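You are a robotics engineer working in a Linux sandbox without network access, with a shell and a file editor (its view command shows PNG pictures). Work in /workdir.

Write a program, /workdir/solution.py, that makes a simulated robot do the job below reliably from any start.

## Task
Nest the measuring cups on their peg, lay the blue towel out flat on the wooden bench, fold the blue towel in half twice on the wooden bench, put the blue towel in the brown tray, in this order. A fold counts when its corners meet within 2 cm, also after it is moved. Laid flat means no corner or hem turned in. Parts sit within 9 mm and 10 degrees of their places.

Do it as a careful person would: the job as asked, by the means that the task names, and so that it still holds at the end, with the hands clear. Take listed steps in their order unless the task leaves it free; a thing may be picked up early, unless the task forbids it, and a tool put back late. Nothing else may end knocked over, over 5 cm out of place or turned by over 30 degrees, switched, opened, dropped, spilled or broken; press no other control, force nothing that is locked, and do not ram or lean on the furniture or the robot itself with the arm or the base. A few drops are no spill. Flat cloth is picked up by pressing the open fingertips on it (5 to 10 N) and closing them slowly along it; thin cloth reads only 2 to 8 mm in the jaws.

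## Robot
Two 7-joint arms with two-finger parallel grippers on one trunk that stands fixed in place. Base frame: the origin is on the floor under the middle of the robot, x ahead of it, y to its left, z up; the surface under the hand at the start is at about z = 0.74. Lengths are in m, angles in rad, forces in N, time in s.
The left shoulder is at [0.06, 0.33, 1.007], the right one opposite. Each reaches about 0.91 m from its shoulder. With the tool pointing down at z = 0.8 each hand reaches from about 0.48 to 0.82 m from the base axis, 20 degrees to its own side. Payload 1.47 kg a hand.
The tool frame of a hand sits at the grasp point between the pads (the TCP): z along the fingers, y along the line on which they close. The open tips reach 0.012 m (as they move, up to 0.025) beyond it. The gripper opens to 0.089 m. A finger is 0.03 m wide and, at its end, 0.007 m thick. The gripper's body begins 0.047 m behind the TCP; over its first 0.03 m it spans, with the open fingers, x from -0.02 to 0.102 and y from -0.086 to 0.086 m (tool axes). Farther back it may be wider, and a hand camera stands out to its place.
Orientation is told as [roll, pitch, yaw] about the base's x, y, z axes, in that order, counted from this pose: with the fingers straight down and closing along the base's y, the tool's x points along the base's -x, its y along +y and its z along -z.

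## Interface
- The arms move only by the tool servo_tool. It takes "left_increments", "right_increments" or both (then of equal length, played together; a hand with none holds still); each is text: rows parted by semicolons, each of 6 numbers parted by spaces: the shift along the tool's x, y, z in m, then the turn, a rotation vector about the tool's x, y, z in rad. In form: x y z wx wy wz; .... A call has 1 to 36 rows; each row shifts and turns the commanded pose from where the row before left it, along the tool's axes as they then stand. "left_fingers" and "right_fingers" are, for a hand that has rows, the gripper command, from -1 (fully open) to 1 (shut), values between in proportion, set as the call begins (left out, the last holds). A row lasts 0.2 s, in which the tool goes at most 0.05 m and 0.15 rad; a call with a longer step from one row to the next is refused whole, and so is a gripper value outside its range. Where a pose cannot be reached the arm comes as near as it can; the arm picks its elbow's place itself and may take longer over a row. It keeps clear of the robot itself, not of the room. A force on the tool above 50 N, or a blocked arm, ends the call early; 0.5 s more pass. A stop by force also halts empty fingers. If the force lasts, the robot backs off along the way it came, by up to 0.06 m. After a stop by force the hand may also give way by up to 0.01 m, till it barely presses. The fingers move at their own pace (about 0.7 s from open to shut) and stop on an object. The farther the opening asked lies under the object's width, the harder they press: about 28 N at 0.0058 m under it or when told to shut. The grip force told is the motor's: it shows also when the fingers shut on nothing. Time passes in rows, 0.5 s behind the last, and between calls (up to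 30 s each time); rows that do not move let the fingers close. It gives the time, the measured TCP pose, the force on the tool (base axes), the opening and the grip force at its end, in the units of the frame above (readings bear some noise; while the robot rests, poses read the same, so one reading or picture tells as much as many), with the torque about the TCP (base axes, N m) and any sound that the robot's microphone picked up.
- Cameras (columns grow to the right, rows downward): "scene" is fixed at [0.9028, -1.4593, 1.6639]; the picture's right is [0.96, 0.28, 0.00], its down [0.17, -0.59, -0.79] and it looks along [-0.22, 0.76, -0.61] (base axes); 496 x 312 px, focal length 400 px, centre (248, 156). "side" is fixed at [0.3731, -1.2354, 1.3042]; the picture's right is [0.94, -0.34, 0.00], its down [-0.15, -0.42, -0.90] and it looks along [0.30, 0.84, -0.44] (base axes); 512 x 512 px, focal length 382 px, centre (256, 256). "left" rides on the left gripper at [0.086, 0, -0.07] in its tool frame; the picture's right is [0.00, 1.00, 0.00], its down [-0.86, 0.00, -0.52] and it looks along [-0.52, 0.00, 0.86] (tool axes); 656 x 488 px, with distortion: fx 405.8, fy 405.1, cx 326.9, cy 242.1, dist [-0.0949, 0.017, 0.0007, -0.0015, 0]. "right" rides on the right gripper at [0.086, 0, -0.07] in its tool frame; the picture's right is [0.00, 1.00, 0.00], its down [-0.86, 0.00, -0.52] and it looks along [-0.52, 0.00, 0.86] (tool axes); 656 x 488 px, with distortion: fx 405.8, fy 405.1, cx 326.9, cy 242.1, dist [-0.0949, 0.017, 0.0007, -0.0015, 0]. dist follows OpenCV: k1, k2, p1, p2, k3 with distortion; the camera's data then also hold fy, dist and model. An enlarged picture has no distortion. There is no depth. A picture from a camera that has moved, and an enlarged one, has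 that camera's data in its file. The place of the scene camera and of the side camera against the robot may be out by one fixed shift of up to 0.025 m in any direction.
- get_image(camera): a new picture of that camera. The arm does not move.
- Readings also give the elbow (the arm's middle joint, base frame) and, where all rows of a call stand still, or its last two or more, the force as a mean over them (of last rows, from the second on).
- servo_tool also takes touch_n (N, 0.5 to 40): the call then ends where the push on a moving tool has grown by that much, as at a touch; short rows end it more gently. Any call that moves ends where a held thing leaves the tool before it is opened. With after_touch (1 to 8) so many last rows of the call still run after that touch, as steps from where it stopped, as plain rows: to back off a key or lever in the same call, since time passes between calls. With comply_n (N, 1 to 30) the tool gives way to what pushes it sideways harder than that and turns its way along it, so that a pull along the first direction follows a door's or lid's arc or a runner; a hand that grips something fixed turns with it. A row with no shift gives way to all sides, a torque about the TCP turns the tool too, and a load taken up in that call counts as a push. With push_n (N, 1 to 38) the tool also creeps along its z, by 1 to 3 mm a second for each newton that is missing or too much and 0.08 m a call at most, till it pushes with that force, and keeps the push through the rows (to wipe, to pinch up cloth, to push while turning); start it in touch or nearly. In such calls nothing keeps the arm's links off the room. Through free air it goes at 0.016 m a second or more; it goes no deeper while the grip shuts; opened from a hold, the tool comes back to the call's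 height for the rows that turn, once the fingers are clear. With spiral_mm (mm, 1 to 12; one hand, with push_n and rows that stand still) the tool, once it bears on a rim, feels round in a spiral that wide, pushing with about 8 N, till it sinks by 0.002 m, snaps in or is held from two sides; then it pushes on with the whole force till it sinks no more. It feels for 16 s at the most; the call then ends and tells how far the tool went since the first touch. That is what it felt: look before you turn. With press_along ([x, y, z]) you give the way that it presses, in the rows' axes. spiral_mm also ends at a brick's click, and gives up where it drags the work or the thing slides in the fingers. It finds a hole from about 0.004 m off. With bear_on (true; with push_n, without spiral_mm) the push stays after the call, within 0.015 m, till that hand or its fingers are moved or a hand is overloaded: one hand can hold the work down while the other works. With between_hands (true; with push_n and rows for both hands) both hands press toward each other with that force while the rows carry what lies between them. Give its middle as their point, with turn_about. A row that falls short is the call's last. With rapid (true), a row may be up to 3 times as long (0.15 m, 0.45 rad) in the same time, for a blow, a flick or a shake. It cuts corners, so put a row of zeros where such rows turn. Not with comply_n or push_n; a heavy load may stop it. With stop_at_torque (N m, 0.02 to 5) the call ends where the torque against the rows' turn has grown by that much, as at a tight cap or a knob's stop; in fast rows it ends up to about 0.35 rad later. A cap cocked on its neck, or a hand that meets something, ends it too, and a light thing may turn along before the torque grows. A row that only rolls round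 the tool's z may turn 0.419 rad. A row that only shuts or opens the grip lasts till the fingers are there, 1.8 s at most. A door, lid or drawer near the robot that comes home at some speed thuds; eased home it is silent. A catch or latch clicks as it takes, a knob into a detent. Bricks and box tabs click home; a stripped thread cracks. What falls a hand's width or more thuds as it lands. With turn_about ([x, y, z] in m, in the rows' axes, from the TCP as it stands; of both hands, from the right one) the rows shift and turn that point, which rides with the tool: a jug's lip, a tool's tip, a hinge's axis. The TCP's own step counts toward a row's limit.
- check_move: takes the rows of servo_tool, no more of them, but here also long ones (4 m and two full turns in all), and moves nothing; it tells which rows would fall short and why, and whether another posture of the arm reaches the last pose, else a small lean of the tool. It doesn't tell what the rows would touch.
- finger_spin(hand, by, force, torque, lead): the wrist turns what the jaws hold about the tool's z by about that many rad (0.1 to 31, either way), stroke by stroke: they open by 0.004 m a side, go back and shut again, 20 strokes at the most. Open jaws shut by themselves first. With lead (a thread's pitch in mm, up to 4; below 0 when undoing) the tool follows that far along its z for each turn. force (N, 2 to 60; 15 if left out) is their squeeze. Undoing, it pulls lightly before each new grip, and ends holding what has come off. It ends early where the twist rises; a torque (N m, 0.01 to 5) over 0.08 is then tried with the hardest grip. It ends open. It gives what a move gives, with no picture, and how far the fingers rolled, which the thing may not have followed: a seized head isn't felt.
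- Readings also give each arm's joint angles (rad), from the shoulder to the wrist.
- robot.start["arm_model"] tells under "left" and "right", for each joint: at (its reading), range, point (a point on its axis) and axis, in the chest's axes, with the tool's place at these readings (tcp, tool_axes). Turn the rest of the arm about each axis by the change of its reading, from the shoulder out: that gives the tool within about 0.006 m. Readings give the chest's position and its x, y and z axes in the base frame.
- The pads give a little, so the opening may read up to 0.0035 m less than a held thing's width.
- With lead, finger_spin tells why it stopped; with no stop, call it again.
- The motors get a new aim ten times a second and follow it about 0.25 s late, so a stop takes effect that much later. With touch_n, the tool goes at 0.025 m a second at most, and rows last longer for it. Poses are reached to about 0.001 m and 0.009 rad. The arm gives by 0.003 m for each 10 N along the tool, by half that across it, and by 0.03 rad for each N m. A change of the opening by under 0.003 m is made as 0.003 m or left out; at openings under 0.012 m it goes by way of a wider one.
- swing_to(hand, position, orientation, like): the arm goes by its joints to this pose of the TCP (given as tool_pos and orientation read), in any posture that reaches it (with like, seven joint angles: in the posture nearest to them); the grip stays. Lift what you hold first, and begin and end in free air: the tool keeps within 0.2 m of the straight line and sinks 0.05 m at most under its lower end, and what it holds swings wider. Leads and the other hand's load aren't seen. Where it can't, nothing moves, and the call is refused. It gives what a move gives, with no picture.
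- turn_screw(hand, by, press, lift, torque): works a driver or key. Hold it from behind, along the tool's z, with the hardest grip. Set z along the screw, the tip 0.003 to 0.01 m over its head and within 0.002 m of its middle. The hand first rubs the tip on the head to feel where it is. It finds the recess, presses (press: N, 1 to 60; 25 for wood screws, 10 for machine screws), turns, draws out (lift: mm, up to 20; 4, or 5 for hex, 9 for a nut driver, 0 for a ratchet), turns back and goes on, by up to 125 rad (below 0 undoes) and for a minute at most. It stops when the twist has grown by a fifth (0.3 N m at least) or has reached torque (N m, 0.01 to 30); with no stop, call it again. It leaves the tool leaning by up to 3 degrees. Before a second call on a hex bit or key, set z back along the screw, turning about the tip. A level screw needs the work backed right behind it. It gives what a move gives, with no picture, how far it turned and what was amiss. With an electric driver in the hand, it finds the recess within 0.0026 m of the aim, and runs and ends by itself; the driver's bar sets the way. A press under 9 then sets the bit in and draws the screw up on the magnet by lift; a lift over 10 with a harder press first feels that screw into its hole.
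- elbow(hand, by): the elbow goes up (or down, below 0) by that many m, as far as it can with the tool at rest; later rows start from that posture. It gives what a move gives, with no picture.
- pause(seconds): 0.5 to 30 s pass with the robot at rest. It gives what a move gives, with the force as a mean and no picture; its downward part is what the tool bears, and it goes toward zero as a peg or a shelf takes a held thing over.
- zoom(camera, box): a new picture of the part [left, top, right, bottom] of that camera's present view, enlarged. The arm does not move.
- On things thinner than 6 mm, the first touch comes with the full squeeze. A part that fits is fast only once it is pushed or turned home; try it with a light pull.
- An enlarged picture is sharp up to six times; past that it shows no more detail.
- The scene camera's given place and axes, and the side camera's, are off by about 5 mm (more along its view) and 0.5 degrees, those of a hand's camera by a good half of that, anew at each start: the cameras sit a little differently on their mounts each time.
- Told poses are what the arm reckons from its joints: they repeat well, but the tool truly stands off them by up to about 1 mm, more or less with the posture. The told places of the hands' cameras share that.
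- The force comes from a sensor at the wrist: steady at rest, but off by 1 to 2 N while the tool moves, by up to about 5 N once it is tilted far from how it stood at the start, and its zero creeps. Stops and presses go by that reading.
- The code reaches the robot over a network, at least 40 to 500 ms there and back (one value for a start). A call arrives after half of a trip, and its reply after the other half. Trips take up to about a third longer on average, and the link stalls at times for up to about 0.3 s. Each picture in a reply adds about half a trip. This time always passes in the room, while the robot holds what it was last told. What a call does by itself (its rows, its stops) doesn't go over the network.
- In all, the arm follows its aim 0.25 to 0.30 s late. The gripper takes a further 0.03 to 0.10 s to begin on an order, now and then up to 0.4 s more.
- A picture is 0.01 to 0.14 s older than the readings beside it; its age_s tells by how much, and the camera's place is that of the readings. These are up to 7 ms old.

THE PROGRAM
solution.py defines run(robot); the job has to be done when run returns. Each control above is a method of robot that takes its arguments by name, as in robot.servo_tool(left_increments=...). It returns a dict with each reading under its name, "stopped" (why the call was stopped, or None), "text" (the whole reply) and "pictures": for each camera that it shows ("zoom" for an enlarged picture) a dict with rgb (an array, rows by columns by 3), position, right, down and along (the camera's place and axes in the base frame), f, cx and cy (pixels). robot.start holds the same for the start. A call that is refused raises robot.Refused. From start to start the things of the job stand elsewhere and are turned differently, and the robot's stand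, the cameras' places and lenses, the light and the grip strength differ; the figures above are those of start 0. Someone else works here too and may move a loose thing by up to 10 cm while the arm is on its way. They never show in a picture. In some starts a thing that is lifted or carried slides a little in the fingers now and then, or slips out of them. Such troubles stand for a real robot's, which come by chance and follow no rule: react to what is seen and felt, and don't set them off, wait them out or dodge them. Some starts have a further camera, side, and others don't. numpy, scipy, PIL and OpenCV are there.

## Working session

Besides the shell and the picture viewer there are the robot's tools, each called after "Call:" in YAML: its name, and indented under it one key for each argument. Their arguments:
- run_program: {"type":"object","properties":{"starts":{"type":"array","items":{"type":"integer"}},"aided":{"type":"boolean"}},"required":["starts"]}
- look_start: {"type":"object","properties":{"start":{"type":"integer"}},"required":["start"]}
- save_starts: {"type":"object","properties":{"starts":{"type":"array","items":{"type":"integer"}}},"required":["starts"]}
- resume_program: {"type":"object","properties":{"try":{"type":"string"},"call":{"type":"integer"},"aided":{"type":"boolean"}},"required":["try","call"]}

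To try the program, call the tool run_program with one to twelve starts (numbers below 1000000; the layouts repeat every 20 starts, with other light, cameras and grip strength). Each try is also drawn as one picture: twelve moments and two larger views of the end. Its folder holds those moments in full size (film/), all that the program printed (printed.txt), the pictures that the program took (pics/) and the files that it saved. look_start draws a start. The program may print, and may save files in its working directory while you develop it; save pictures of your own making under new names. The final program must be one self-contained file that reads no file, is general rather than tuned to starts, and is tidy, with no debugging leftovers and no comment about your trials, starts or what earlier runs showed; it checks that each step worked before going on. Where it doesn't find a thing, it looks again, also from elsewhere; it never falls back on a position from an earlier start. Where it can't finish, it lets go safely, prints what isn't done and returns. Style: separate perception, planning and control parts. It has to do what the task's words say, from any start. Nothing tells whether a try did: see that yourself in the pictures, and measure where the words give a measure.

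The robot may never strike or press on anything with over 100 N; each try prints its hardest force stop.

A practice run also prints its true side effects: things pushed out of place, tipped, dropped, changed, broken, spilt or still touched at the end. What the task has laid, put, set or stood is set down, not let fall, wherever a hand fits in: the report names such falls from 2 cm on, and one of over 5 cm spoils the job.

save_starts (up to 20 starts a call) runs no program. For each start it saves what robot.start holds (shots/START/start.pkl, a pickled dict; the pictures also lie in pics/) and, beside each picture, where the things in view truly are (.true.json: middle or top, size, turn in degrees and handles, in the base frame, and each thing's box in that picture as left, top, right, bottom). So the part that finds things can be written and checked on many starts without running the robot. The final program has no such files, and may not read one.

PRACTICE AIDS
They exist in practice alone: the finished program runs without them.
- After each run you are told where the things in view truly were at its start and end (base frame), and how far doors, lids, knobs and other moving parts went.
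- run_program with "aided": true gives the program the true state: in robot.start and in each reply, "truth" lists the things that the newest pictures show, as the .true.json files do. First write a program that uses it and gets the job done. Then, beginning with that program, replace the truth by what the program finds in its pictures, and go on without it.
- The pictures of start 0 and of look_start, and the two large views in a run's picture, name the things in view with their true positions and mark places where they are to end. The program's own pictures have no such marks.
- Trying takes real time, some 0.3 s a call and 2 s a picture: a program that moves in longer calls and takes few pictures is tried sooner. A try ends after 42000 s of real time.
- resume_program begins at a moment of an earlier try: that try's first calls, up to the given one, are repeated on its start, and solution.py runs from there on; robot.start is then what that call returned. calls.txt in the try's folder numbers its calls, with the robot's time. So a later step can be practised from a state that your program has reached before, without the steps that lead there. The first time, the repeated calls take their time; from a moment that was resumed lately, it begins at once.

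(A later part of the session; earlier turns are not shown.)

```bash
cd /workdir; cat src/70_toweljob.py src/90_run.py
```

```text
# ----------------------------------------------------------------------------
# Control: handling cloth
# ----------------------------------------------------------------------------
class ClothHands:
    """Looks at the towel, pinches it and carries it; held tells which hand has which pinch."""

    def __init__(self, arms, eyes, scene):
        self.arms, self.eyes, self.scene, self.models = arms, eyes, scene, arms.model
        self.held = {}

    def free(self):
        return [hand for hand in ("right", "left") if hand not in self.held]

    def tips(self, hand):
        return self.arms.pose(hand).apply(SHUT_TIPS)

    def span(self):
        return float(np.linalg.norm(self.tips("left") - self.tips("right")))

    def lift_clear(self, hands):
        lifts = {hand: 0.9 - self.arms.place(hand)[2] for hand in hands if self.arms.place(hand)[2] < 0.89}
        if lifts:
            self.arms.shift({hand: lift * UP for hand, lift in lifts.items()})

    def view(self, target, distance):
        """A view from over a point of the bench, by a hand that is free."""
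        free = self.free()
        self.lift_clear(free)
        goals = {hand: rest_pose(hand) for hand in free}
        goals[free[0]] = overhead(self.models[free[0]], target, distance)
        self.arms.reach(goals, {hand: FULL_OPENING for hand in free})
        view = self.eyes.look(free[0])
        view.hide(self.scene.parts)
        return view

    def look(self, target, distance=0.58):
        """A map of the towel about a point; with empty hands, from a second place too if a part is out of sight."""
        views = [self.view(target, distance)]
        towel = TowelMap(views, self.scene)
        if not self.held and towel.found and len(towel.hidden()) > 60:
            towel = TowelMap(views + [self.view((towel.hidden().mean(0) + towel.middle) / 2, 0.58)], self.scene)
        record(self, towel)  # DBG
        return towel

    def has(self, hand):
        return hand in self.held and self.arms.opening(hand) > 0.0007

    def holds(self):
        return all(self.has(hand) for hand in self.held)

    def hover(self, pinches):
        """Brings the open fingertips low over the cloth; False if the hands do not get there."""
        goals = {**{hand: rest_pose(hand) for hand in self.free()},
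                 **{pinch.hand: pinch.pose.moved(0.11 * UP) for pinch in pinches}}
        return self.arms.reach(goals, {pinch.hand: pinch.opening for pinch in pinches})

    def set_on(self, pinches, push):
        self.arms.follow({pinch.hand: [pinch.pose.moved(0.04 * UP), pinch.pose.moved(0.007 * UP)] for pinch in pinches}, speed=0.12)
        self.arms.grip({pinch.hand: pinch.opening for pinch in pinches}, rows=4, push_n=push)
        self.held.update({pinch.hand: pinch for pinch in pinches})

    def gather(self, pinches):
        """Presses the open fingertips on the cloth and shuts them along it."""
        self.set_on(pinches, 8)
        if STYLE['two']:  # DBG
            self.arms.grip({pinch.hand: 0.015 for pinch in pinches}, rows=2, push_n=8)
        self.arms.grip({pinch.hand: 0.0 for pinch in pinches}, rows=3, push_n=3 if STYLE['two'] else 8)

    def pinch(self, pinches):
        """Pinches the cloth with one hand or two; True if every hand has some."""
        if not self.hover(pinches):
            log('  not reached')  # DBG
            return False
        self.gather(pinches)
        self.arms.shift({pinch.hand: 0.012 * UP for pinch in pinches}, speed=0.1)
        log('  PINCH', {pinch.hand: self.arms.opening(pinch.hand) for pinch in pinches}, [self.arms.state[pinch.hand + '_gripper_force'] for pinch in pinches])  # DBG
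        return self.holds()

    def lower(self, height, shift=(0.0, 0.0), **options):
        """Brings the hands that hold down to this height over the bench."""
        return self.arms.shift({hand: at_height(shift, min(BENCH_Z + height - self.tips(hand)[2], 0.0)) for hand in self.held}, **options)

    def let_go(self, opening=0.035):
        """Opens the hands that hold and lifts them; what they hold up is set down first."""
        if self.held:
            if max(self.tips(hand)[2] for hand in self.held) > BENCH_Z + 0.06:
                self.lower(0.11)
                self.lower(0.02, touch_n=4)
            self.arms.grip({hand: opening for hand in self.held})
            self.lift_clear(self.held)
        self.held = {}

    def run_through(self, stations, **options):
        """Carries the cloth through these poses, on past a stop where it slips from a hand; True if they get there."""
        def distance(station):
            return max(self.arms.pose(hand).distance_to(pose) for hand, pose in station.items())

        for _ in range(3):
            self.arms.follow({hand: [station[hand] for station in stations] for hand in stations[0]}, **options)
            if "left the tool" not in (self.arms.state["stopped"] or ""):
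                break
            stations = stations[stations.index(min(stations, key=distance)) + 1:] or stations[-1:]
        return distance(stations[-1]) < 0.04

    def stretch(self, longest):
        """Draws the towel taut between the hands; gives the span."""
        apart = unit(self.tips("left") - self.tips("right"))
        self.arms.shift({hand: SIDE[hand] * apart * (longest - self.span()) / 2 for hand in HANDS}, speed=0.025, touch_n=3)
        log('  SPAN', round(self.span(), 3), 'of', round(longest, 3), self.arms.force('left'), self.arms.force('right'))  # DBG
        self.arms.robot.towel()  # DBG
        return self.span()


# ----------------------------------------------------------------------------
# Control: laying the towel flat
# ----------------------------------------------------------------------------
class Spreading:
    """Lifts the towel by two spots of an edge and lays it down the lane; each go shows more, the last a whole hem."""

    def __init__(self, hands):
        self.hands, self.arms, self.scene, self.models = hands, hands.arms, hands.scene, hands.models
        self.missed = []  # the spots at which pinches have got nothing since the towel was last laid
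        self.hems = []  # the hems that are still to be smoothed: True for the far one

    def step(self, towel):
        """One go at the towel."""
        if self.hems and (Quad(towel).has_far_hem() if self.hems[0] else Quad(towel).is_open()):
            return self.smooth(towel, self.hems.pop(0))
        self.hems = []
        t = time.time()  # DBG
        plan = len(self.missed) < 6 and plan_spread(self.models, self.scene, towel, self.missed)
        tell_plan(self, towel, plan, time.time() - t)  # DBG
        if plan:
            self.spread(*plan)
        else:
            self.trail(towel)
        self.hands.let_go()

    def take(self, pinches):
        """Pinches the cloth and notes where that fails."""
        taken = self.hands.pinch(pinches)
        self.missed = [] if taken else self.missed + [pinch.hold.spot for pinch in pinches if not self.hands.has(pinch.hand)]
        return taken

    def trail(self, towel):
        """Hangs the towel from one hand and draws it out in the lane."""
        holds = [ClothHold(point + (FLAP + PINCH / 2) * way, normal(way), way) for point, way in towel.tips]
        holds += [ClothHold(towel.middle, normal(way), way) for way in np.eye(2)]
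        holds.sort(key=lambda hold: sum(np.linalg.norm(hold.spot - spot) < 0.025 for spot in self.missed))
        pinch = next((pinch for hold in holds for hand in (HANDS if hold.spot[1] > -0.05 else HANDS[::-1])
                      for pinch in pinches(self.models[hand], hand, self.scene, hold)), None)
        log('ACTION trail', pinch and truth_of(self.hands, pinch.hold.spot))  # DBG
        if pinch and self.take([pinch]):
            way = [{pinch.hand: holding_pose(self.models[pinch.hand], *point, (0.0, -SIDE[pinch.hand]))}
                   for point in plan_trail(self.scene)]
            self.arms.shift({pinch.hand: 0.2 * UP})
            self.arms.travel(way[0])
            self.arms.pause(1.0)
            self.hands.run_through(way[1:], speed=0.2)

    def spread(self, pair, lift):
        """Hangs the towel from two pinches and lays it down."""
        hands, inset = self.hands, FLAP + PINCH / 2
        if not (self.take(pair) and hands.run_through(lift)):
            return
        span = hands.stretch(TOWEL_WIDTH - 2 * STYLE['side'] * is_hem(pair)) - 0.002 if hands.holds() else hands.span()
        bed = plan_bed(self.scene, pair, span)
        body, depth = trails_away(pair) * bed.axes[0], bed.size[0]
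        if is_hem(pair) and trails_away(pair) > 0 and hands.holds():
            way = plan_laying(self.models, pair, span, bed, bed.middle + 0.21 * body, self.scene.over_gap, -0.5 * body)
            self.hems = [True, False] * hands.run_through(way, speed=0.2)
            self.arms.robot.towel()  # DBG
        elif hands.run_through(plan_laying(self.models, pair, span, bed, bed.middle + (depth / 2 + 0.03) * body,
                                           bed.middle - (depth / 2 - inset) * body), speed=0.2):
            hands.lower(0.004, (FLAP + 0.006) * body, speed=0.06)
            self.arms.grip({hand: 0.0 for hand in HANDS}, rows=2, push_n=6)
            self.arms.shift({hand: at_height(-(FLAP + 0.012) * body, 0.0) for hand in HANDS}, speed=0.06, push_n=6)

    def smooth(self, towel, far):
        """Strokes both corners of a hem flat and draws them into place under the fingertips."""
        arms, shut = self.arms, {hand: 0.0 for hand in HANDS}
        moves = plan_smoothing(self.models, self.scene, towel, far)
        log('ACTION smooth', 'far' if far else 'near', [np.round(m[2][:2] * 1000) for m in moves.values()])  # DBG
        if arms.reach({hand: pose.moved(0.09 * UP - 0.035 * out) for hand, (pose, out, _) in moves.items()}, shut):
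            arms.follow({hand: [pose.moved(0.03 * UP - 0.035 * out), pose.moved(0.007 * UP - 0.035 * out), pose.moved(0.007 * UP)]
                         for hand, (pose, out, _) in moves.items()}, speed=0.1)
            arms.grip(shut, rows=5, push_n=5)
            arms.shift({hand: shift for hand, (_, _, shift) in moves.items()}, speed=0.05, push_n=5)
        self.hands.lift_clear(HANDS)


# ----------------------------------------------------------------------------
# Control: folding the towel and putting it away
# ----------------------------------------------------------------------------
class Folding:
    """Folds the towel by lifting it along its middle and laying it down doubled; then draws it into the tray."""

    def __init__(self, hands):
        self.hands, self.arms, self.scene, self.models = hands, hands.arms, hands.scene, hands.models

    @staticmethod
    def pair(ends, insets, sides):
        """Pinches at both ends of a line, the left hand's first."""
        line = unit(ends[1] - ends[0])
        return [Pinch(hand, ClothHold(end + SIDE[hand] * inset * line, SIDE[hand] * line, normal(line)), side)
                for hand, end, inset, side in zip(HANDS, ends, insets, sides)]

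    def first(self, quad):
        log('ACTION fold1')  # DBG
        pair = self.pair(quad.middles[[0, 2]], (0.02, 0.02), (1, 1))
        if self.hands.pinch(pair):
            self.lay(pair, TOWEL_LENGTH / 2, 0.055)
        self.hands.let_go()
        return self.scene.in_lane(0.055 + TOWEL_LENGTH / 4)

    def second(self, quad):
        """The fold is lifted first, which raises a ridge in both layers for the pinch at the open side."""
        hands, arms = self.hands, self.arms
        log('ACTION fold2', STYLE)  # DBG
        closed, opened = pair = self.pair(quad.middles[[3, 1]], (0.02, 0.035), (-1, 1))
        if hands.hover(pair):
            arms.follow({pinch.hand: [pinch.pose.moved(0.04 * UP)] for pinch in pair}, speed=0.12)
            hands.gather([closed])
            rise = STYLE['tent']
            arms.shift({closed.hand: at_height(closed.hold.along * rise ** 2 / 0.36, rise)}, speed=0.1)
            shot(hands, 'tent', ['right'])  # DBG
            hands.gather([opened])
            log('  PINCH', {h: arms.opening(h) for h in HANDS}, [arms.state[h + '_gripper_force'] for h in HANDS]); shot(hands, 'both', ['right'])  # DBG
            if hands.holds():
                self.lay(pair, TOWEL_WIDTH / 2, 0.14)
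        hands.let_go()
        return self.scene.in_lane(0.14 + TOWEL_WIDTH / 4)

    def lay(self, pair, length, tail):
        """Lifts the pinched towel and lays it down doubled, so long, with its ends so far from the bench's edge."""
        hands, way = self.hands, self.scene.bed.axes[0]
        drop, span = length - PINCH / 2, hands.span() - 0.003
        middle, across = (pair[0].hold.spot + pair[1].hold.spot) / 2, heading(pair[1].hold.along)
        stations = plan_doubling(self.models, self.scene, pair, span, drop, tail + drop)
        lift = [station(self.models, pair, middle, height, span, across) for height in (0.09, drop + 0.04)]
        halfway = station(self.models, pair, (middle + self.scene.over_gap) / 2, drop + 0.04, span, (across + np.pi / 2) / 2, -0.2 * way)
        if hands.run_through(lift + [halfway] + stations[:1], speed=0.12):
            self.arms.pause(1.0)
            peek(hands, 'hang')  # DBG
            hands.run_through(stations[1:2], speed=0.1); peek(hands, 'dip')  # DBG
            hands.run_through(stations[2:], speed=0.1)
            peek(hands, 'laid')  # DBG
            self.arms.grip({hand: 0.04 for hand in HANDS})
            self.arms.shift({hand: at_height(0.035 * way, 0.01) for hand in HANDS}, speed=0.08)
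        hands.let_go(0.04)

    def put_away(self, quad):
        """Scoops up the middle of the last fold and draws the towel after it."""
        hands, arms, tray = self.hands, self.arms, self.scene.tray
        edge = unit(quad.corners[0] - quad.corners[3])
        way = -normal(edge)
        spot = quad.middles[3] - 0.0075 * way
        pinch = Pinch("right", ClothHold(spot, edge, -way), 1, 0.045, -STYLE['scoop'] * way, 0.0)
        log('ACTION carry', spot, way)  # DBG
        if hands.hover([pinch]):
            hands.set_on([pinch], 5)
            for opening in (0.03, 0.016, 0.0):
                shift = pinch.pose.axes[:, 1] * np.sign(-pinch.pose.axes[:2, 1] @ way) * (arms.opening("right") - opening) / 2
                arms.follow({"right": [arms.aim["right"].moved(shift * [1, 1, 0])] * (1 if opening else 3)}, openings={"right": opening}, push_n=5)
            arms.shift({"right": 0.02 * UP}, speed=0.1)
            log('  PINCH', arms.opening('right'))  # DBG
            shot(hands, 'scooped', ['right'])  # DBG
            if arms.opening("right") > 0.0015:
                path = plan_drag(hands.tips("right")[:2], way, tray)
                hands.run_through([{"right": pinch.carried(self.models["right"], xy, height, angle + np.pi / 2, -0.3 * direction(angle))}
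                                   for xy, height, angle in path], speed=0.08)
                peek(hands, 'dragged')  # DBG
                arms.grip({"right": 0.03})
                arms.shift({"right": at_height(-0.012 * tray.axes[1], 0.015)}, speed=0.08)
        hands.let_go(0.03)
        return tray.middle


class TowelJob:
    """Looks at the towel and takes the next step; where a step has gone wrong it begins anew with laying it flat."""

    def __init__(self, hands):
        self.hands, self.scene = hands, hands.scene
        self.spreading, self.folding = Spreading(hands), Folding(hands)

    def find(self, target, distance):
        """A map of the towel, which is sought about this point first; None if it is nowhere on the bench."""
        for place in [target, self.scene.bed.middle, self.scene.tray.middle, (0.7, self.scene.lane), (0.35, self.scene.lane)]:
            towel = self.hands.look(np.asarray(place), distance)
            if towel.found:
                return towel
            distance = 0.58
        return None


# ----------------------------------------------------------------------------
# The job
# ----------------------------------------------------------------------------
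def survey(arms, eyes):
    """Each hand looks over its half of the bench from three sides, which also calibrates its camera."""
    shots = {hand: [eyes.shoot(hand)] for hand in HANDS}
    for around, lean in ((-1.6, 0.0), (0.0, 0.37), (1.6, 0.0)):
        arms.travel({hand: plan_view(arms.model[hand], np.array([0.53, 0.32 * SIDE[hand], BENCH_Z + 0.03]), 0.5,
                                     around * SIDE[hand], lean) for hand in HANDS})
        for hand in HANDS:
            shots[hand].append(eyes.shoot(hand))
    return {hand: eyes.calibrate(hand, shots[hand])[1:] for hand in HANDS}
```

```bash
cd /workdir; cat dev/dbg.py dev/towelviz.py dev/towel_dbg.py; cat sum.sh mk.sh; cat dev/fake.py
```

```text
# ---- development only ----
import time, os, pickle, builtins
np.set_printoptions(precision=3, suppress=True, linewidth=250)
_log = open('log.txt', 'a')
def log(*a): builtins.print(*a, file=_log, flush=True)
def start_no():
    import re
    m = re.search(r'start(\d+)', os.getcwd()); return int(m.group(1)) if m else 0
class Spy:
    def __init__(s, robot):
        s._r = robot; s.start = robot.start; s.Refused = robot.Refused; s.n = 0; s.truth = robot.start.get('truth'); s.t = 0
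    def __getattr__(s, name):
        f = getattr(s._r, name)
        def call(**kw):
            t = time.time(); s.n += 1
            try: r = f(**kw)
            except s.Refused as e:
                log('#%d %s REFUSED %s' % (s.n, name, str(e)[:200])); raise
            if r.get('truth'): s.truth = r['truth']
            if 'time' in r:
                s.t = r['time']
                hs = [h for h in HANDS if h + '_increments' in kw or kw.get('hand') == h] or HANDS
                opts = {k: v for k, v in kw.items() if 'incr' not in k and k not in ('position', 'orientation', 'like', 'hand')}
                rows = [kw[k].count(';') + 1 for k in kw if 'incr' in k]
                log('#%d t=%.1f w=%.0f %s%s %s' % (s.n, r['time'], time.time() - t, name[:5], rows[:1], ' '.join('%s=%s' % (k[:8], round(v, 2) if isinstance(v, float) else v) for k, v in opts.items())),
                    ' | '.join('%s %s %s F%s op%.4f/%.0f q%s' % (h[0], np.array(r[h + '_tool_pos']), np.round(r[h + '_orientation'], 2), np.array(r[h + '_contact_force']), r[h + '_opening'], r[h + '_gripper_force'], np.round(r[h + '_joint angles'], 1)) for h in hs),
                    (r['stopped'] or '')[:110], r.get('sound', ''))
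            else: log('#%d %s %s' % (s.n, name, kw.get('camera', '')))
            return r
        return call
    def thing(s, key):
        for t in s.truth or []:
            if key in t['name']: return t
    def towel(s, cam='scene'):
        s.get_image(camera=cam); t = s.thing('towel')
        if t: log('   TOWEL open', t.get('lies_open'), 'top', t.get('top_z'), t.get('own_corners'), {k: v for k, v in t.items() if k not in ('name', 'centre', 'corners', 'top_z', 'own_corners', 'lies_open', 'box')})
        return t
def report(r, cup):
    t = r.thing(cup.name + ' measuring') if r.truth else None
    out = 'share %.2f at %s tilt %.1f yaw %.1f' % (cup.share, cup.pose.place * 1000, np.degrees(cup.tilt), np.degrees(heading(cup.pose.axes[:, 0])))
    if t:
        mid = cup.pose.apply([(HANDLE_END - CUP_RADIUS[cup.name]) / 2, 0, (-CUP_HEIGHT + PEG_HEIGHT * (cup.name == 'teal')) / 2])
        out += ' | err %s yaw %.1f truetilt %s' % (np.round((mid - t['centre']) * 1000, 1), np.degrees(wrap(heading(cup.pose.axes[:, 0]) - np.radians(t['yaw'] - 90))), t.get('tilt'))
    return out
def draw_map(m, low=(0.2,-0.5), high=(0.86,0.22), sc=1.0, extra=(), corners=True):
    g=Grid(0.002/sc,low,high)
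    v=m.views[0]; px=v.project(np.dstack([g.xy,np.full(g.xy.shape[:2],CLOTH_Z)])); im=sample(v.rgb,px)[...,::-1].astype(np.uint8).copy(); im[~v.shows(px)]//=3
    P=lambda p:tuple(np.round(g.cells(p)).astype(int))
    if m.found:
        for p in m.outline[::3]: cv2.circle(im,P(p),0,(0,200,0))
        for c in m.corners if corners else []:
            cv2.line(im,P(c.place),P(c.at(0.05,0)),(0,255,0)); cv2.line(im,P(c.place),P(c.at(0,0.025)),(0,255,0))
            cv2.putText(im,'%s%.0f/%.0f'%(c.hem[0],c.score*100,c.gap*1000),P(c.at(-0.015,-0.02)),0,0.4,(0,0,0),1,cv2.LINE_AA)
    for p in extra: cv2.circle(im,P(p),3,(255,0,255),1)
    return im
import glob, json
def truth_of(job, corner):
    t = job.arms.robot.thing('towel')
    if not t: return ''
    K = np.array(t['own_corners'])
    if isinstance(corner, np.ndarray):
        d = np.linalg.norm(K[:, :2] - corner, axis=1); return '(%.2f %.2f) #%d@%.0f' % (*corner, d.argmin(), d.min() * 1000)
    k = np.linalg.norm(K[:, :2] - corner.place, axis=1).argmin()
    return '%s gap%.0f true#%d err %s z%.3f' % (corner.hem, corner.gap * 1000, k, np.round((corner.place - K[k, :2]) * 1000), K[k, 2])
NLOOK = [0]
def record(job, towel):
    r = job.arms.robot; t = r.thing('towel'); NLOOK[0] += 1
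    log('LOOK', NLOOK[0], 'call', r.n, 't=%.0f' % r.t, 'held', list(job.held), 'area %.3f' % (towel.area / .1512 if towel.found else 0), 'open', t and t.get('lies_open'),
        [('%.2f' % c.score, truth_of(job, c)) for c in towel.corners] if towel.found and not FOLDED[0] else '', t and t['own_corners'])
    if towel.found and (towel.area > 0.13 or FOLDED[0]):
        q = Quad(towel); log('  QUAD sides', q.sides, 'gaps', np.round(q.gaps * 1000), 'len', np.round(np.array(q.lengths) * 1000).astype(int), 'wid', np.round(np.array(q.widths) * 1000).astype(int))
    y = job.scene.lane if not towel.found or abs(towel.middle[1] - job.scene.lane) < 0.15 else towel.middle[1]
    im = draw_map(towel, (0.2, y - 0.3), (0.84, y + 0.3), extra=t['own_corners'] if t else (), corners=not FOLDED[0])
    cv2.imwrite('map_%02d.png' % NLOOK[0], im); MAP0[0] = np.array([0.2, y - 0.3])
FOLDED = [0]
def tell_plan(job, towel, plan, took):
    if not plan: return log('ACTION none took %.1f' % took)
    pair = plan[0]
    kind = 'hem' if all(p.hold.depth for p in pair) else 'edge' if any(p.hold.depth for p in pair) else 'blind'
    log('ACTION', kind, '%.2f' % pair[0].cost, 'best %.2f' % hold_pairs(towel)[0][0], [truth_of(job.hands, p.hold.spot) for p in pair], 'faces', [int(p.face()) for p in pair], 'lean', [round(p.lean, 2) for p in pair], 'took %.1f' % took)
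    f = 'map_%02d.png' % NLOOK[0]; im = cv2.imread(f)
    if im is not None:
        for p in pair:
            a, b = ((np.array([p.hold.spot + k * PINCH / 2 * p.hold.inward for k in (1, -1)]) - MAP0[0]) / 0.002)[:, ::-1].round().astype(int)
            cv2.line(im, tuple(a), tuple(b), (0, 0, 255) if p.hand == 'left' else (0, 140, 255), 3)
        cv2.imwrite(f, im)
MAP0 = [0]
SHOTS = []
def shot(hands, tag, which=HANDS):
    for h in which:
        p = hands.arms.robot.get_image(camera=h)['pictures'][h]
        im = p['rgb'][190:420, 97:557, ::-1].copy(); cv2.putText(im, h[0] + ' ' + tag, (3, 14), 0, 0.45, (0, 255, 255), 1)
        SHOTS.append(im); cv2.imwrite('shot_%02d.png' % len(SHOTS), im)
    t = hands.arms.robot.thing('towel'); log('  SHOT', len(SHOTS), tag, t and t['own_corners'], t and t['top_z'])
def corner_errors(r, q):
    t = r.thing('towel')
    if t:
        K = np.array(t['own_corners']); k = np.linalg.norm(K[:, None, :2] - q.corners, axis=2).argmin(1); inward = np.sign(q.middle - q.corners[k])
        log('  CORNERS', np.round(np.c_[(K[:, :2] - q.corners[k]) * inward, K[:, 2] - 0.741] * 1000).astype(int).tolist(), 'near', [int(x) for x in np.flatnonzero(K[:, 0] < q.middle[0])])
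def setup(robot, cups=True):
    r = Spy(robot); arms = Arms(r); eyes = Eyes(arms)
    views = survey(arms, eyes)
    job = CupJob(arms, eyes, views['left'])
    tray = find_tray(views['right'])
    edge = find_bench_edge(views['left'] + views['right'])
    if cups:
        arms.travel({'right': rest_pose('right')}); log('CUPS', job.run())
    scene = Scene(edge, tray, job.board, [c for c in job.cups.values() if c and (cups or job.board.gap(c.pose.place) < 0)])
    log('SCENE edge %.3f lane %.3f' % (edge, scene.lane), scene.bed.middle, scene.bed.angle)
    return r, arms, eyes, ClothHands(arms, eyes, scene)

def fold_errors(r, tag):
    t = r.thing('towel'); K = np.array(t['own_corners']) if t else None
    if t: log('ERR', tag, 'pairs', np.round((K[0] - K[1]) * 1000), np.round((K[3] - K[2]) * 1000), 'max4 %.0f' % (1000 * max(np.linalg.norm(a - b) for a in K for b in K)), 'flat4 %.0f' % (1000 * max(np.linalg.norm((a - b)[:2]) for a in K for b in K)), 'top', t['top_z'], np.round((K - K.mean(0) * [1, 1, 0] - [0, 0, 0.741]) * 1000).astype(int).tolist())
def load_pic(f):
    d = json.load(open(f[:-4] + '.json')); d['rgb'] = cv2.imread(f)[:, :, ::-1].copy(); return d
def resume_setup(robot, run):
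    """Rebuilds what the survey of an earlier try found."""
    first = pickle.load(open('/workdir/shots/%d/start.pkl' % start_no(), 'rb'))
    r = Spy(robot); now = dict(robot.start); r.start = first
    arms = Arms(r); eyes = Eyes(arms); views = {}
    for hand in HANDS:
        pics = [load_pic(f) for f in sorted(glob.glob('/workdir/runs/%s_start%d/pics/*_%s.png' % (run, start_no(), hand)))[1:5]]
        tools = [told_pose(p) * eyes.tool_in_camera[hand] for p in pics]
        views[hand] = eyes.calibrate(hand, [(p, t, [t.apply(part) for part in finger_parts(FULL_OPENING)]) for p, t in zip(pics, tools)])[1:]
    job = CupJob(arms, eyes, views['left'])
    scene = Scene(find_bench_edge(views['left'] + views['right']), find_tray(views['right']), job.board, [job.cups['teal']])
    arms.state = now; arms.aim = {hand: arms.pose(hand) for hand in HANDS}
    return r, arms, eyes, ClothHands(arms, eyes, scene)
def run_no():
    import re
    m = re.search(r'(\d+)_', os.path.basename(os.getcwd())); return int(m.group(1)) if m else 0

def frame_errors(K):
    """Corners relative to their mean, along the hands' line (y) and across it."""
    return np.round((K - K.mean(0) * [1, 1, 0] - [0, 0, 0.741]) * 1000).astype(int).tolist()
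def peek(hands, tag):
    r = hands.arms.robot
    if type(r._r).__name__ == 'Fake': return
    p = np.mean([hands.tips(h) for h in hands.held], 0) - [0.03 * (tag in ('laid',)), 0, 0.09 * (tag in ('hang',))]
    d = r.start['pictures']['scene']; v = p - d['position']; z = v @ d['along']
    u, w = d['cx'] + d['f'] * (v @ d['right']) / z, d['cy'] + d['f'] * (v @ d['down']) / z
    box = [int(max(u - 62, 0)), int(max(w - 44, 0))]; box += [box[0] + 124, box[1] + 88]
    try:
        im = r.zoom(camera='scene', box=box)['pictures']['zoom']['rgb'][:, :, ::-1]
        im = cv2.resize(im, (460, 326), interpolation=cv2.INTER_AREA); cv2.putText(im, tag, (3, 30), 0, 0.45, (0, 255, 255), 1)
        PEEKS.append(tag); cv2.imwrite('peek_%02d.png' % len(PEEKS), im)
    except Exception as e: log('peek failed', e)
    t = r.thing('towel')
    if t: log('  PEEK', len(PEEKS), tag, np.array(t['own_corners']).mean(0), frame_errors(np.array(t['own_corners'])))
PEEKS = []
#!/bin/bash
# usage: sum.sh RUN starts...
r=$1; shift
for s in "$@"; do echo "=== $s"; grep -v '^#' runs/${r}_start$s/log.txt | sed -n '/^CUPS/,$p' | grep -v "TOWEL\|QUAD\|SHAKEN\|RESULT\|SCENE" | sed -E -e 's/^LOOK ([0-9]+) call ([0-9]+) t=([0-9]+) held \[\] area ([0-9.]+) open ([0-9.]+).*/\nL\1 c\2 t\3 open \5/' -e "s/  PINCH \{'left': /P /; s/, 'right': /\//; s/\}//" -e 's/  SPAN ([0-9.]+).*/S\1/' -e 's/ best .* faces/ f/; s/ took.*//; s/ACTION//' | tr '\n' '|' | sed -e 's/||/\n/g' -e 's/|/ /g' | cut -c1-220; echo; done
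#!/bin/bash
cd /workdir; cat "$@" > solution.py; python3 -m py_compile solution.py && date
python3 /workdir/dev/dups.py
"""A kinematic stand-in for the robot, to catch plain coding errors before a try."""
import pickle, sys, os
os.makedirs('/workdir/tmp/fake_start1', exist_ok=True); os.chdir('/workdir/tmp/fake_start1'); open('log.txt','w').close()
exec(open('/workdir/solution.py').read()); exec(open('/workdir/dev/offline.py').read())
class Fake:
    class Refused(Exception): pass
    def __init__(s, run):
        s.start = pickle.load(open('/workdir/shots/1/start.pkl','rb')); s.st = dict(s.start); s.st.pop('pictures')
        s.M = {h: Kinematics(s.start, h) for h in HANDS}
        s.pics = {h: [load_pic(f) for f in sorted(glob.glob(f'/workdir/runs/{run}/pics/*_{h}.png'))][1:5] for h in HANDS}
        s.top = {h: [load_pic('/workdir/runs/'+f) for f in sys.argv[2:]] for h in HANDS}; s.n = 0
    def pose(s,h): return Pose(s.st[h+'_tool_pos'], Rotation.from_euler('xyz', s.st[h+'_orientation']).as_matrix() @ FINGERS_DOWN)
    def put(s,h,p):
        s.st[h+'_tool_pos']=list(p.place); s.st[h+'_orientation']=list(Rotation.from_matrix(p.axes@FINGERS_DOWN).as_euler('xyz'))
        j=s.M[h].posture(p)
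        if j is None: print('OUT OF REACH',h,p.place,p.axes[:,2])
        else: s.st[h+'_joint angles']=list(j)
    def servo_tool(s, **kw):
        for h in HANDS:
            if h+'_increments' in kw:
                p=s.pose(h); rows=[np.array(r.split(),float) for r in kw[h+'_increments'].split(';')]
                for r in rows:
                    assert np.linalg.norm(r[:3])<=0.05*(3 if kw.get('rapid') else 1) and np.linalg.norm(r[3:])<=0.15*(3 if kw.get('rapid') else 1); p=p*Pose(r[:3],turn(r[3:]))
                s.put(h,p)
                if h+'_fingers' in kw: s.st[h+'_opening']=max(0.0035,(1-kw[h+'_fingers'])/2*FULL_OPENING)
        s.st['time']+=0.5+0.2*len(rows); return dict(s.st,stopped=None,text='')
    def pause(s,seconds): return dict(s.st,stopped=None,text='')
    def swing_to(s,hand,position,orientation,like): s.put(hand,Pose(position,Rotation.from_euler('xyz',orientation).as_matrix()@FINGERS_DOWN)); return s.pause(0)
    def get_image(s,camera):
        if camera not in HANDS: return {'pictures':{}}
        if s.pics[camera]: return {'pictures':{camera:s.pics[camera].pop(0)}}
        if s.st[camera+'_tool_pos'][2]>1.05: s.n+=1
        return {'pictures':{camera:s.top[camera][(s.n-1)//1%len(s.top[camera])]}}
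if sys.argv[1]!="x": run(Fake(sys.argv[1]))
```

```bash
cd /workdir; cat tmp/shear.py; python3 tmp/shear.py 2>&1 | head -60; for s in 0 5 6 7 11 12 14 16 17 19; do echo "s$s $(grep -h '^STYLE' runs/035_start$s/log.txt)"; grep -h "^ERR" runs/035_start$s/log.txt | cut -c1-200; done
```

```text
import re,ast,glob,sys,numpy as np
for d in sorted(glob.glob(f'runs/{sys.argv[1]}_*'),key=lambda d:int(d.split('start')[1])):
    L=open(d+'/log.txt').read().split('\n'); K=None
    for i,l in enumerate(L):
        if l.startswith('LOOK') and '[[' in l: K=np.array(ast.literal_eval(l[l.rindex('[['):]))
        if l.startswith('  QUAD'): q=l
        if l.startswith('ACTION fold1'): K0=K; q0=q
        if l.startswith('ERR fold1'):
            a=(K0[1]+K0[2]-K0[0]-K0[3])[:2]/2; b=(K0[3]+K0[2]-K0[0]-K0[1])[:2]/2
            g=a@b/np.linalg.norm(a)/np.linalg.norm(b)
            b1=(K[3]+K[2]-K[0]-K[1])[:2]; b1/=np.linalg.norm(b1)
            print(d[-7:],'len %.0f wid %.0f'%(1000*np.linalg.norm(a),1000*np.linalg.norm(b)),'hems %.0f %.0f'%(1000*np.linalg.norm(K0[3]-K0[0]),1000*np.linalg.norm(K0[2]-K0[1])),'shear*450 %.1f'%(g*450),'-> 0-1, 3-2 along 0->3: %.1f %.1f'%(1000*(K[0]-K[1])[:2]@b1,1000*(K[3]-K[2])[:2]@b1), 'hems after %.0f %.0f'%(1000*np.linalg.norm(K[3]-K[0]),1000*np.linalg.norm(K[2]-K[1])), 'z',np.round((K0[:,2]-.741)*1000), q0[7:60])
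Traceback (most recent call last):
  File "/workdir/tmp/shear.py", line 2, in <module>
    for d in sorted(glob.glob(f'runs/{sys.argv[1]}_*'),key=lambda d:int(d.split('start')[1])):
                                      ~~~~~~~~^^^
IndexError: list index out of range
s0 STYLE {'side': 0.02, 'two': 0, 'tent': 0.08, 'scoop': 0.22}
ERR fold1 pairs [ 1. -2.  1.] [ 1. -6.  2.] max4 339 flat4 339 top 0.747 [[1, -168, 1], [0, -166, 0], [-1, 170, 0], [0, 164, 2]]
ERR fold2 pairs [ 6. -2. -2.] [16.  0.  4.] max4 31 flat4 31 top 0.764 [[13, -4, 0], [7, -2, 2], [-18, 3, 0], [-2, 3, 4]]
ERR tray pairs [-2. -2. -3.] [ -2. -12.  -1.] max4 21 flat4 21 top 0.773 [[-5, -7, 6], [-3, -5, 9], [5, 12, 12], [3, -1, 11]]
s5 STYLE {'side': 0.02, 'two': 1, 'tent': 0.08, 'scoop': 0.5}
ERR fold1 pairs [ 1.  3. -1.] [15. 22.  2.] max4 338 flat4 338 top 0.749 [[-4, 164, 3], [-5, 161, 4], [-4, -174, 0], [11, -152, 2]]
ERR fold2 pairs [-6.  2. -1.] [ 0. 26.  1.] max4 26 flat4 26 top 0.756 [[-8, -4, 4], [-2, -6, 5], [4, -9, 0], [4, 18, 1]]
ERR tray pairs [-2.  3. -1.] [22.  2.  0.] max4 23 flat4 22 top 0.764 [[-3, 4, 22], [-1, 1, 23], [-9, -3, 6], [13, -1, 6]]
s6 STYLE {'side': 0.02, 'two': 0, 'tent': 0.05, 'scoop': 0.5}
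ERR fold1 pairs [ 0. -2.  2.] [ 0. -4.  2.] max4 340 flat4 340 top 0.746 [[1, -169, 2], [1, -167, 0], [-1, 170, 0], [-1, 166, 2]]
ERR fold2 pairs [ 32. -22.   1.] [2. 5. 1.] max4 39 flat4 39 top 0.769 [[23, -14, 1], [-9, 8, 0], [-9, 1, 2], [-7, 6, 3]]
ERR tray pairs [-17. -23.  -2.] [ 2. -6.  1.] max4 29 flat4 29 top 0.774 [[-10, -16, 6], [7, 7, 8], [1, 7, 10], [3, 1, 11]]
s7 STYLE {'side': 0.02, 'two': 1, 'tent': 0.05, 'scoop': 0.5}
ERR fold1 pairs [ 1. -5.  2.] [-2. -7.  3.] max4 341 flat4 341 top 0.751 [[-2, -170, 3], [-3, -165, 1], [3, 171, 0], [1, 164, 3]]
ERR fold2 pairs [ 6. -2.  0.] [20. -7. -3.] max4 22 flat4 22 top 0.756 [[1, 3, 0], [-6, 5, 0], [-8, 0, 7], [13, -7, 4]]
ERR tray pairs [ -1.  -1. -12.] [-13. -29. -12.] max4 35 flat4 34 top 0.77 [[5, 7, 6], [6, 8, 18], [1, 8, 24], [-12, -21, 12]]
s11 STYLE {'side': 0.02, 'two': 1, 'tent': 0.05, 'scoop': 0.22}
ERR fold1 pairs [ 1. -3.  1.] [  0. -12.   2.] max4 342 flat4 342 top 0.753 [[-1, -169, 1], [-2, -166, 0], [1, 173, 0], [1, 161, 2]]
ERR fold2 pairs [ 9. -5.  0.] [11. -1.  3.] max4 11 flat4 11 top 0.755 [[5, -2, 0], [-4, 3, 0], [-5, 0, 1], [6, -1, 4]]
ERR tray pairs [ 1. -8.  0.] [ 3. -8.  2.] max4 9 flat4 9 top 0.761 [[1, -4, 6], [0, 4, 6], [-2, 4, 8], [1, -4, 10]]
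s12 STYLE {'side': 0.02, 'two': 0, 'tent': 0.08, 'scoop': 0.5}
ERR fold1 pairs [0. 2. 4.] [ 3.  8. 12.] max4 339 flat4 339 top 0.753 [[-1, 168, 4], [-1, 166, 0], [-1, -171, 0], [2, -163, 12]]
ERR fold2 pairs [10. -5.  9.] [13.  2.  0.] max4 19 flat4 15 top 0.76 [[6, -5, 11], [-4, 0, 2], [-8, 1, 0], [5, 3, 0]]
ERR tray pairs [ -5. -15.   6.] [ 1. -6. -1.] max4 19 flat4 18 top 0.768 [[-4, -11, 15], [1, 4, 9], [1, 6, 7], [2, 0, 6]]
s14 STYLE {'side': 0.02, 'two': 0, 'tent': 0.05, 'scoop': 0.5}
ERR fold1 pairs [ 0. -4.  1.] [-2. -5.  6.] max4 340 flat4 340 top 0.75 [[-1, -170, 1], [-1, -166, 0], [2, 170, 0], [0, 165, 6]]
ERR fold2 pairs [ 2.  0. -2.] [18.  0.  4.] max4 20 flat4 19 top 0.767 [[-3, 3, 0], [-5, 3, 2], [-5, -4, 4], [13, -4, 8]]
ERR tray pairs [ 1. -1. -2.] [  6. -15.   5.] max4 17 flat4 16 top 0.767 [[3, 4, 6], [2, 5, 8], [-5, 4, 9], [1, -12, 14]]
s16 STYLE {'side': 0.02, 'two': 0, 'tent': 0.08, 'scoop': 0.22}
ERR fold1 pairs [ 2. -3.  1.] [-1. -6. 10.] max4 337 flat4 337 top 0.751 [[-1, -168, 1], [-3, -165, 0], [2, 169, 0], [1, 163, 10]]
ERR fold2 pairs [17. -5.  0.] [ 1. 26. 10.] max4 34 flat4 32 top 0.778 [[13, -9, 0], [-4, -4, 0], [-4, -7, 1], [-3, 19, 11]]
ERR tray pairs [-5. -8.  0.] [ 7. -1.  8.] max4 15 flat4 12 top 0.762 [[-5, -5, 6], [1, 3, 6], [-2, 2, 8], [6, 1, 16]]
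s17 STYLE {'side': 0.02, 'two': 1, 'tent': 0.08, 'scoop': 0.22}
ERR fold1 pairs [ 2. -2.  1.] [-1. -3.  1.] max4 338 flat4 338 top 0.747 [[0, -169, 2], [-2, -167, 1], [1, 169, 0], [0, 166, 1]]
ERR fold2 pairs [ 4.  6. -1.] [24. -8.  7.] max4 26 flat4 25 top 0.77 [[6, 2, 0], [2, -4, 1], [-16, 5, 0], [8, -3, 7]]
ERR tray pairs [ 2. -2. -1.] [-10. -15.   1.] max4 18 flat4 18 top 0.774 [[-2, -2, 6], [-4, 0, 7], [9, 9, 12], [-1, -6, 13]]
s19 STYLE {'side': 0.02, 'two': 1, 'tent': 0.05, 'scoop': 0.22}
ERR fold1 pairs [ 1. -4.  1.] [ 1. -2.  2.] max4 341 flat4 341 top 0.746 [[1, -171, 1], [-1, -167, 0], [-1, 170, 0], [1, 168, 2]]
ERR fold2 pairs [ 38. -23.   0.] [10. -4.  0.] max4 44 flat4 44 top 0.767 [[26, -16, 0], [-12, 7, 0], [-12, 6, 2], [-2, 2, 2]]
ERR tray pairs [-29. -21.  -3.] [ -2. -16.  -1.] max4 36 flat4 36 top 0.785 [[-21, -11, 6], [8, 10, 9], [7, 9, 12], [5, -7, 11]]
```

```bash
cd /workdir; cat dev/shotpic.py; ls runs/035_start0 | head -50; grep -n "SHOT\|PINCH\|PEEK" runs/035_start0/log.txt | cut -c1-220; grep -n "^ACTION fold2" -A32 runs/035_start0/log.txt | cut -c1-260
```

```text
"""Full raw pictures of SHOT lines. usage: shotpic.py cols scale crop(l,t,r,b) 035s6:2 ..."""
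import sys,re,glob,os,cv2
sys.path.insert(0,'/workdir'); from tools_sheet import sheet
def shot_file(d,n,back=0):
    k=0
    for l in open(f'/workdir/runs/{d}/log.txt'):
        if re.search('get_image (left|right)',l): k+=1
        if l.startswith(f'  SHOT {n} '): break
    return sorted(f for f in glob.glob(f'/workdir/runs/{d}/pics/*.png') if not os.path.basename(f).startswith('000') and re.search('(left|right).png',f))[k-1-back]
if __name__=='__main__':
    cols,sc=int(sys.argv[1]),float(sys.argv[2]); l,t,r,b=map(int,sys.argv[3].split(',')); ims=[]
    for a in sys.argv[4:]:
        d,n,*c=a.split(':'); im=cv2.imread(shot_file(d.replace('s','_start'),int(n),int(c[0]) if c else 0))[t:b,l:r]
        ims.append((255*(im/255.)**0.7).astype('uint8'))
    sheet(ims,cols,'/workdir/tmp/a.png',sc,sys.argv[4:])
calls.txt
film
film.png
log.txt
map_01.png
map_02.png
map_03.png
map_04.png
map_05.png
map_06.png
map_07.png
map_08.png
map_09.png
map_10.png
map_11.png
map_12.png
map_13.png
map_14.png
map_15.png
peek_01.png
peek_02.png
peek_03.png
peek_04.png
peek_05.png
peek_06.png
peek_07.png
pics
printed.txt
shot_01.png
shot_02.png
shot_03.png
solution.py
216:  PINCH {'left': 0.0068, 'right': 0.004} [23.0, 27.4]
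237:  PINCH {'left': 0.0032, 'right': 0.0027} [27.5, 8.3]
258:  PINCH {'left': 0.0032, 'right': 0.0024} [7.4, 8.0]
302:  PINCH {'left': 0.0027, 'right': 0.0027} [11.2, 8.5]
306:  PEEK 1 hang [ 0.226 -0.114  0.779] [[-15, -168, 39], [3, -161, 37], [11, 168, 34], [2, 160, 42]]
309:  PEEK 2 dip [ 0.228 -0.114  0.588] [[-15, -167, -152], [4, -160, -154], [9, 167, -157], [2, 160, -149]]
312:  PEEK 3 laid [ 0.318 -0.111  0.742] [[1, -168, 1], [0, -166, 0], [-1, 170, 0], [1, 164, 2]]
331:  SHOT 1 tent [[0.349, -0.27, 0.742], [0.347, -0.268, 0.741], [0.349, 0.054, 0.741], [0.349, 0.048, 0.743]] 0.832
335:  PINCH {'left': 0.004, 'right': 0.012} [27.7, 26.4]
337:  SHOT 2 both [[0.339, -0.248, 0.742], [0.338, -0.247, 0.741], [0.343, 0.041, 0.741], [0.343, 0.035, 0.743]] 0.831
341:  PEEK 4 hang [ 0.206 -0.232  0.79 ] [[20, -6, 59], [1, -1, 53], [-9, -2, 36], [-11, 8, 49]]
344:  PEEK 5 dip [ 0.204 -0.232  0.656] [[21, -6, -75], [0, 0, -81], [-9, -2, -98], [-11, 8, -85]]
347:  PEEK 6 laid [ 0.427 -0.239  0.743] [[13, -3, 0], [7, -2, 2], [-18, 2, 0], [-2, 2, 4]]
366:  PINCH 0.0036
368:  SHOT 3 scooped [[0.436, -0.243, 0.741], [0.429, -0.241, 0.743], [0.406, -0.234, 0.741], [0.422, -0.234, 0.745]] 0.778
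372:  PEEK 7 dragged [ 0.364 -0.483  0.751] [[-5, -7, 6], [-2, -5, 9], [5, 12, 13], [4, -1, 11]]
389:  PINCH {'right': 0.0027} [7.0]
405:  PINCH {'left': 0.0024, 'right': 0.002} [5.8, 27.5]
428:  PINCH {'left': 0.0027, 'right': 0.0024} [12.4, 4.8]
449:  PINCH {'left': 0.0052, 'right': 0.0027} [17.7, 23.3]
483:  PINCH {'left': 0.0016, 'right': 0.0024} [2.2, 27.4]
506:  PINCH {'left': 0.0024, 'right': 0.0024} [8.7, 4.1]
322:ACTION fold2 {'side': 0.02, 'two': 0, 'tent': 0.08, 'scoop': 0.22}
323-#213 t=390.6 w=2 servo[12] right_fi=-0.04 r [ 0.35  -0.112  0.873] [ 0.    0.   -3.14] F[-0.3 -0.6  0.2] op0.0464/0 q[ 0.1 -0.3  0.6  2.6  0.2  0.8  0.5]  
324-#214 t=394.4 w=3 servo[12] left_fin=-0.04 l [ 0.527 -0.109  0.875] [ 0.    0.   -3.13] F[-0.3  0.3 -0.2] op0.0464/0 q[ 0.2  0.8  0.8  1.3 -0.6  1.2  1.1]  
325-#215 t=396.5 w=1 servo[3]  l [ 0.525 -0.111  0.805] [ 0.    0.   -3.13] F[-0.3  0.5 -0.1] op0.0464/0 q[ 0.3  0.9  0.7  1.4 -0.6  1.1  1.1] | r [ 0.35  -0.111  0.806] [ 0.    0.   -3.13] F[-0.1 -0.1  0.4] op0.0464/0 q[ 0.  -0.1  0.6  2.6  0.1  0.6  0.6]  
326-#216 t=397.8 w=2 servo[3]  l [ 0.525 -0.111  0.771] [ 0.    0.   -3.13] F[-0.4  0.1  0.1] op0.0464/0 q[ 0.3  1.   0.7  1.4 -0.7  1.   1.1]  
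327-#217 t=399.2 w=4 servo[4] push_n=8 left_fin=-0.04 l [ 0.525 -0.112  0.765] [ 0.    0.   -3.13] F[-1.8  1.6  7.5] op0.0467/1 q[ 0.3  1.   0.7  1.4 -0.7  1.   1.1]  
328-#218 t=401.6 w=15 servo[3] push_n=8 left_fin=1.0 l [ 0.526 -0.113  0.767] [ 0.    0.01 -3.13] F[-0.3  0.2  7.8] op0.0048/16 q[ 0.3  1.   0.7  1.4 -0.7  1.   1.1]  
329-#219 t=403.3 w=7 servo[5]  l [ 0.507 -0.111  0.84 ] [ 0.   -0.   -3.13] F[-0.3  0.1 -0.2] op0.0040/28 q[ 0.2  0.8  0.8  1.4 -0.6  1.1  1.1]  
330-#220 get_image right
331-  SHOT 1 tent [[0.349, -0.27, 0.742], [0.347, -0.268, 0.741], [0.349, 0.054, 0.741], [0.349, 0.048, 0.743]] 0.832
332-#221 t=404.6 w=5 servo[3]  r [ 0.35  -0.112  0.772] [ 0.    0.   -3.13] F[-0.5 -0.4  0.6] op0.0464/0 q[ 0.   0.1  0.6  2.6 -0.1  0.4  0.7]  
333-#222 t=406.1 w=6 servo[4] push_n=8 right_fi=-0.04 r [ 0.351 -0.111  0.766] [ 0.    0.   -3.13] F[-1.3 -1.3  8.9] op0.0467/1 q[ 0.   0.1  0.6  2.6 -0.1  0.4  0.7]  
334-#223 t=408.3 w=13 servo[3] push_n=8 right_fi=1.0 r [ 0.352 -0.111  0.768] [-0.    0.   -3.13] F[-0.5  0.   7.9] op0.0120/26 q[ 0.   0.1  0.6  2.6 -0.1  0.4  0.7]  
335-  PINCH {'left': 0.004, 'right': 0.012} [27.7, 26.4]
336-#224 get_image right
337-  SHOT 2 both [[0.339, -0.248, 0.742], [0.338, -0.247, 0.741], [0.343, 0.041, 0.741], [0.343, 0.035, 0.743]] 0.831
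338-#225 t=413.3 w=28 servo[21]  l [ 0.23  -0.028  0.95 ] [-0.44 -0.   -1.57] F[ 0.9 -0.6  0. ] op0.0040/28 q[ 0.  -0.   0.9  2.1  0.4  1.3  2.3] | r [ 0.228 -0.197  0.948] [-0.45 -0.   -1.57] F[-0.4  0.8 -0.1] op0.0048/6 q[ 0.4 -0.5  0.   2.6  0.2  1.5 -1.2] 
339-#226 t=414.9 w=9 pause[] seconds=1.0 l [ 0.23  -0.028  0.95 ] [-0.44 -0.   -1.58] F[ 0.7 -0.8  0.1] op0.0040/28 q[ 0.  -0.   0.9  2.1  0.4  1.3  2.3] | r [ 0.228 -0.197  0.948] [-0.45 -0.   -1.57] F[-0.3  0.7  0. ] op0.0048/6 q[ 0.4 -0.5  0.   2.6  0.2  1.
340-#227 zoom scene
341-  PEEK 4 hang [ 0.206 -0.232  0.79 ] [[20, -6, 59], [1, -1, 53], [-9, -2, 36], [-11, 8, 49]]
342-#228 t=417.1 w=11 servo[7]  l [ 0.229 -0.028  0.815] [-0.45  0.   -1.57] F[ 0.7 -0.5  0.1] op0.0040/28 q[0.1 0.3 0.9 2.3 0.2 0.9 2.4] | r [ 0.228 -0.196  0.814] [-0.45 -0.   -1.57] F[-0.3  0.6  0.1] op0.0048/6 q[ 0.4 -0.2  0.   2.8  0.2  1.  -1.3]  
343-#229 zoom scene
344-  PEEK 5 dip [ 0.204 -0.232  0.656] [[21, -6, -75], [0, 0, -81], [-9, -2, -98], [-11, 8, -85]]
345-#230 t=422.0 w=28 servo[18]  l [ 0.561 -0.028  0.779] [-0.35  0.   -1.57] F[ 0.5 -0.3  0.3] op0.0040/28 q[ 0.3  1.1  0.5  1.  -0.2  1.4  2.2] | r [ 0.561 -0.196  0.781] [-0.36  0.   -1.57] F[-1.2  0.3  3.3] op0.0044/28 q[ 0.3  0.7 -0.   1.6  0.1  1.2 -1.4]
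346-#231 zoom scene
347-  PEEK 6 laid [ 0.427 -0.239  0.743] [[13, -3, 0], [7, -2, 2], [-18, 2, 0], [-2, 2, 4]]
348-#232 t=423.4 w=6 servo[1] left_fin=0.1 right_fi=0.1 l [ 0.561 -0.028  0.779] [-0.35  0.   -1.57] F[0.6 0.1 0.4] op0.0400/0 q[ 0.3  1.   0.5  1.  -0.2  1.4  2.2] | r [ 0.561 -0.196  0.779] [-0.35  0.   -1.57] F[-0.4 -0.1  0.4] op0.0404/0 q[ 0.3  0.7 -0.   1
349-#233 t=424.8 w=4 servo[3]  l [ 0.597 -0.028  0.789] [-0.35  0.   -1.57] F[0.2 0.2 0.4] op0.0400/0 q[ 0.4  1.3  0.4  0.6 -0.2  1.6  2.2] | r [ 0.596 -0.196  0.789] [-0.35  0.   -1.57] F[ 0.  -0.3  0.6] op0.0400/0 q[ 0.2  0.8 -0.   1.4  0.1  1.3 -1.4]  
350-#234 t=425.6 w=1 servo[1] left_fin=0.1 right_fi=0.1 l [ 0.596 -0.028  0.789] [-0.35  0.   -1.57] F[0.2 0.2 0.2] op0.0400/0 q[ 0.4  1.3  0.4  0.6 -0.2  1.6  2.2] | r [ 0.596 -0.196  0.789] [-0.35  0.   -1.57] F[-0.3 -0.3  0.2] op0.0404/0 q[ 0.2  0.8 -0.   1
351-#235 t=427.4 w=1 servo[3]  l [ 0.595 -0.027  0.837] [-0.35  0.   -1.57] F[0.6 0.  0.4] op0.0400/0 q[ 0.4  1.3  0.4  0.4 -0.2  1.8  2.2] | r [ 0.596 -0.196  0.862] [-0.35  0.   -1.57] F[-0.4 -0.3  0.5] op0.0404/0 q[ 0.2  0.7 -0.   1.4  0.1  1.5 -1.4]  
352-#236 t=429.0 w=1 servo[2]  l [ 0.593 -0.025  0.858] [-0.35  0.   -1.57] F[ 0.3 -0.1  0.4] op0.0400/0 q[ 0.4  1.3  0.4  0.4 -0.2  1.8  2.2] | r [ 0.596 -0.196  0.882] [-0.35  0.   -1.57] F[-0.2  0.2  0.3] op0.0400/0 q[ 0.2  0.7 -0.   1.3  0.1  1.5 -1.4]  
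353-#237 t=432.6 w=2 servo[12] right_fi=-1.0 left_fin=-1.0 l [0.359 0.4   1.08 ] [ 0.   -0.   -3.14] F[-0.3  0.1  0.2] op0.0888/0 q[-0.3 -0.6  0.1  2.2  0.   1.5 -0.3] | r [ 0.49  -0.164  1.094] [-0.    0.37 -1.57] F[-0.4 -0.2  0.3] op0.0888/0 q[ 0.2 -0.1 -0. 
354-#238 get_image right
```

```bash
cd /workdir; python3 dev/shotpic.py 3 0.9 0,60,656,440 035s0:1 035s0:2 035s0:3 035s6:1 035s6:2 035s6:3 035s11:1 035s11:2 035s11:3
```

```text
(no output)
```

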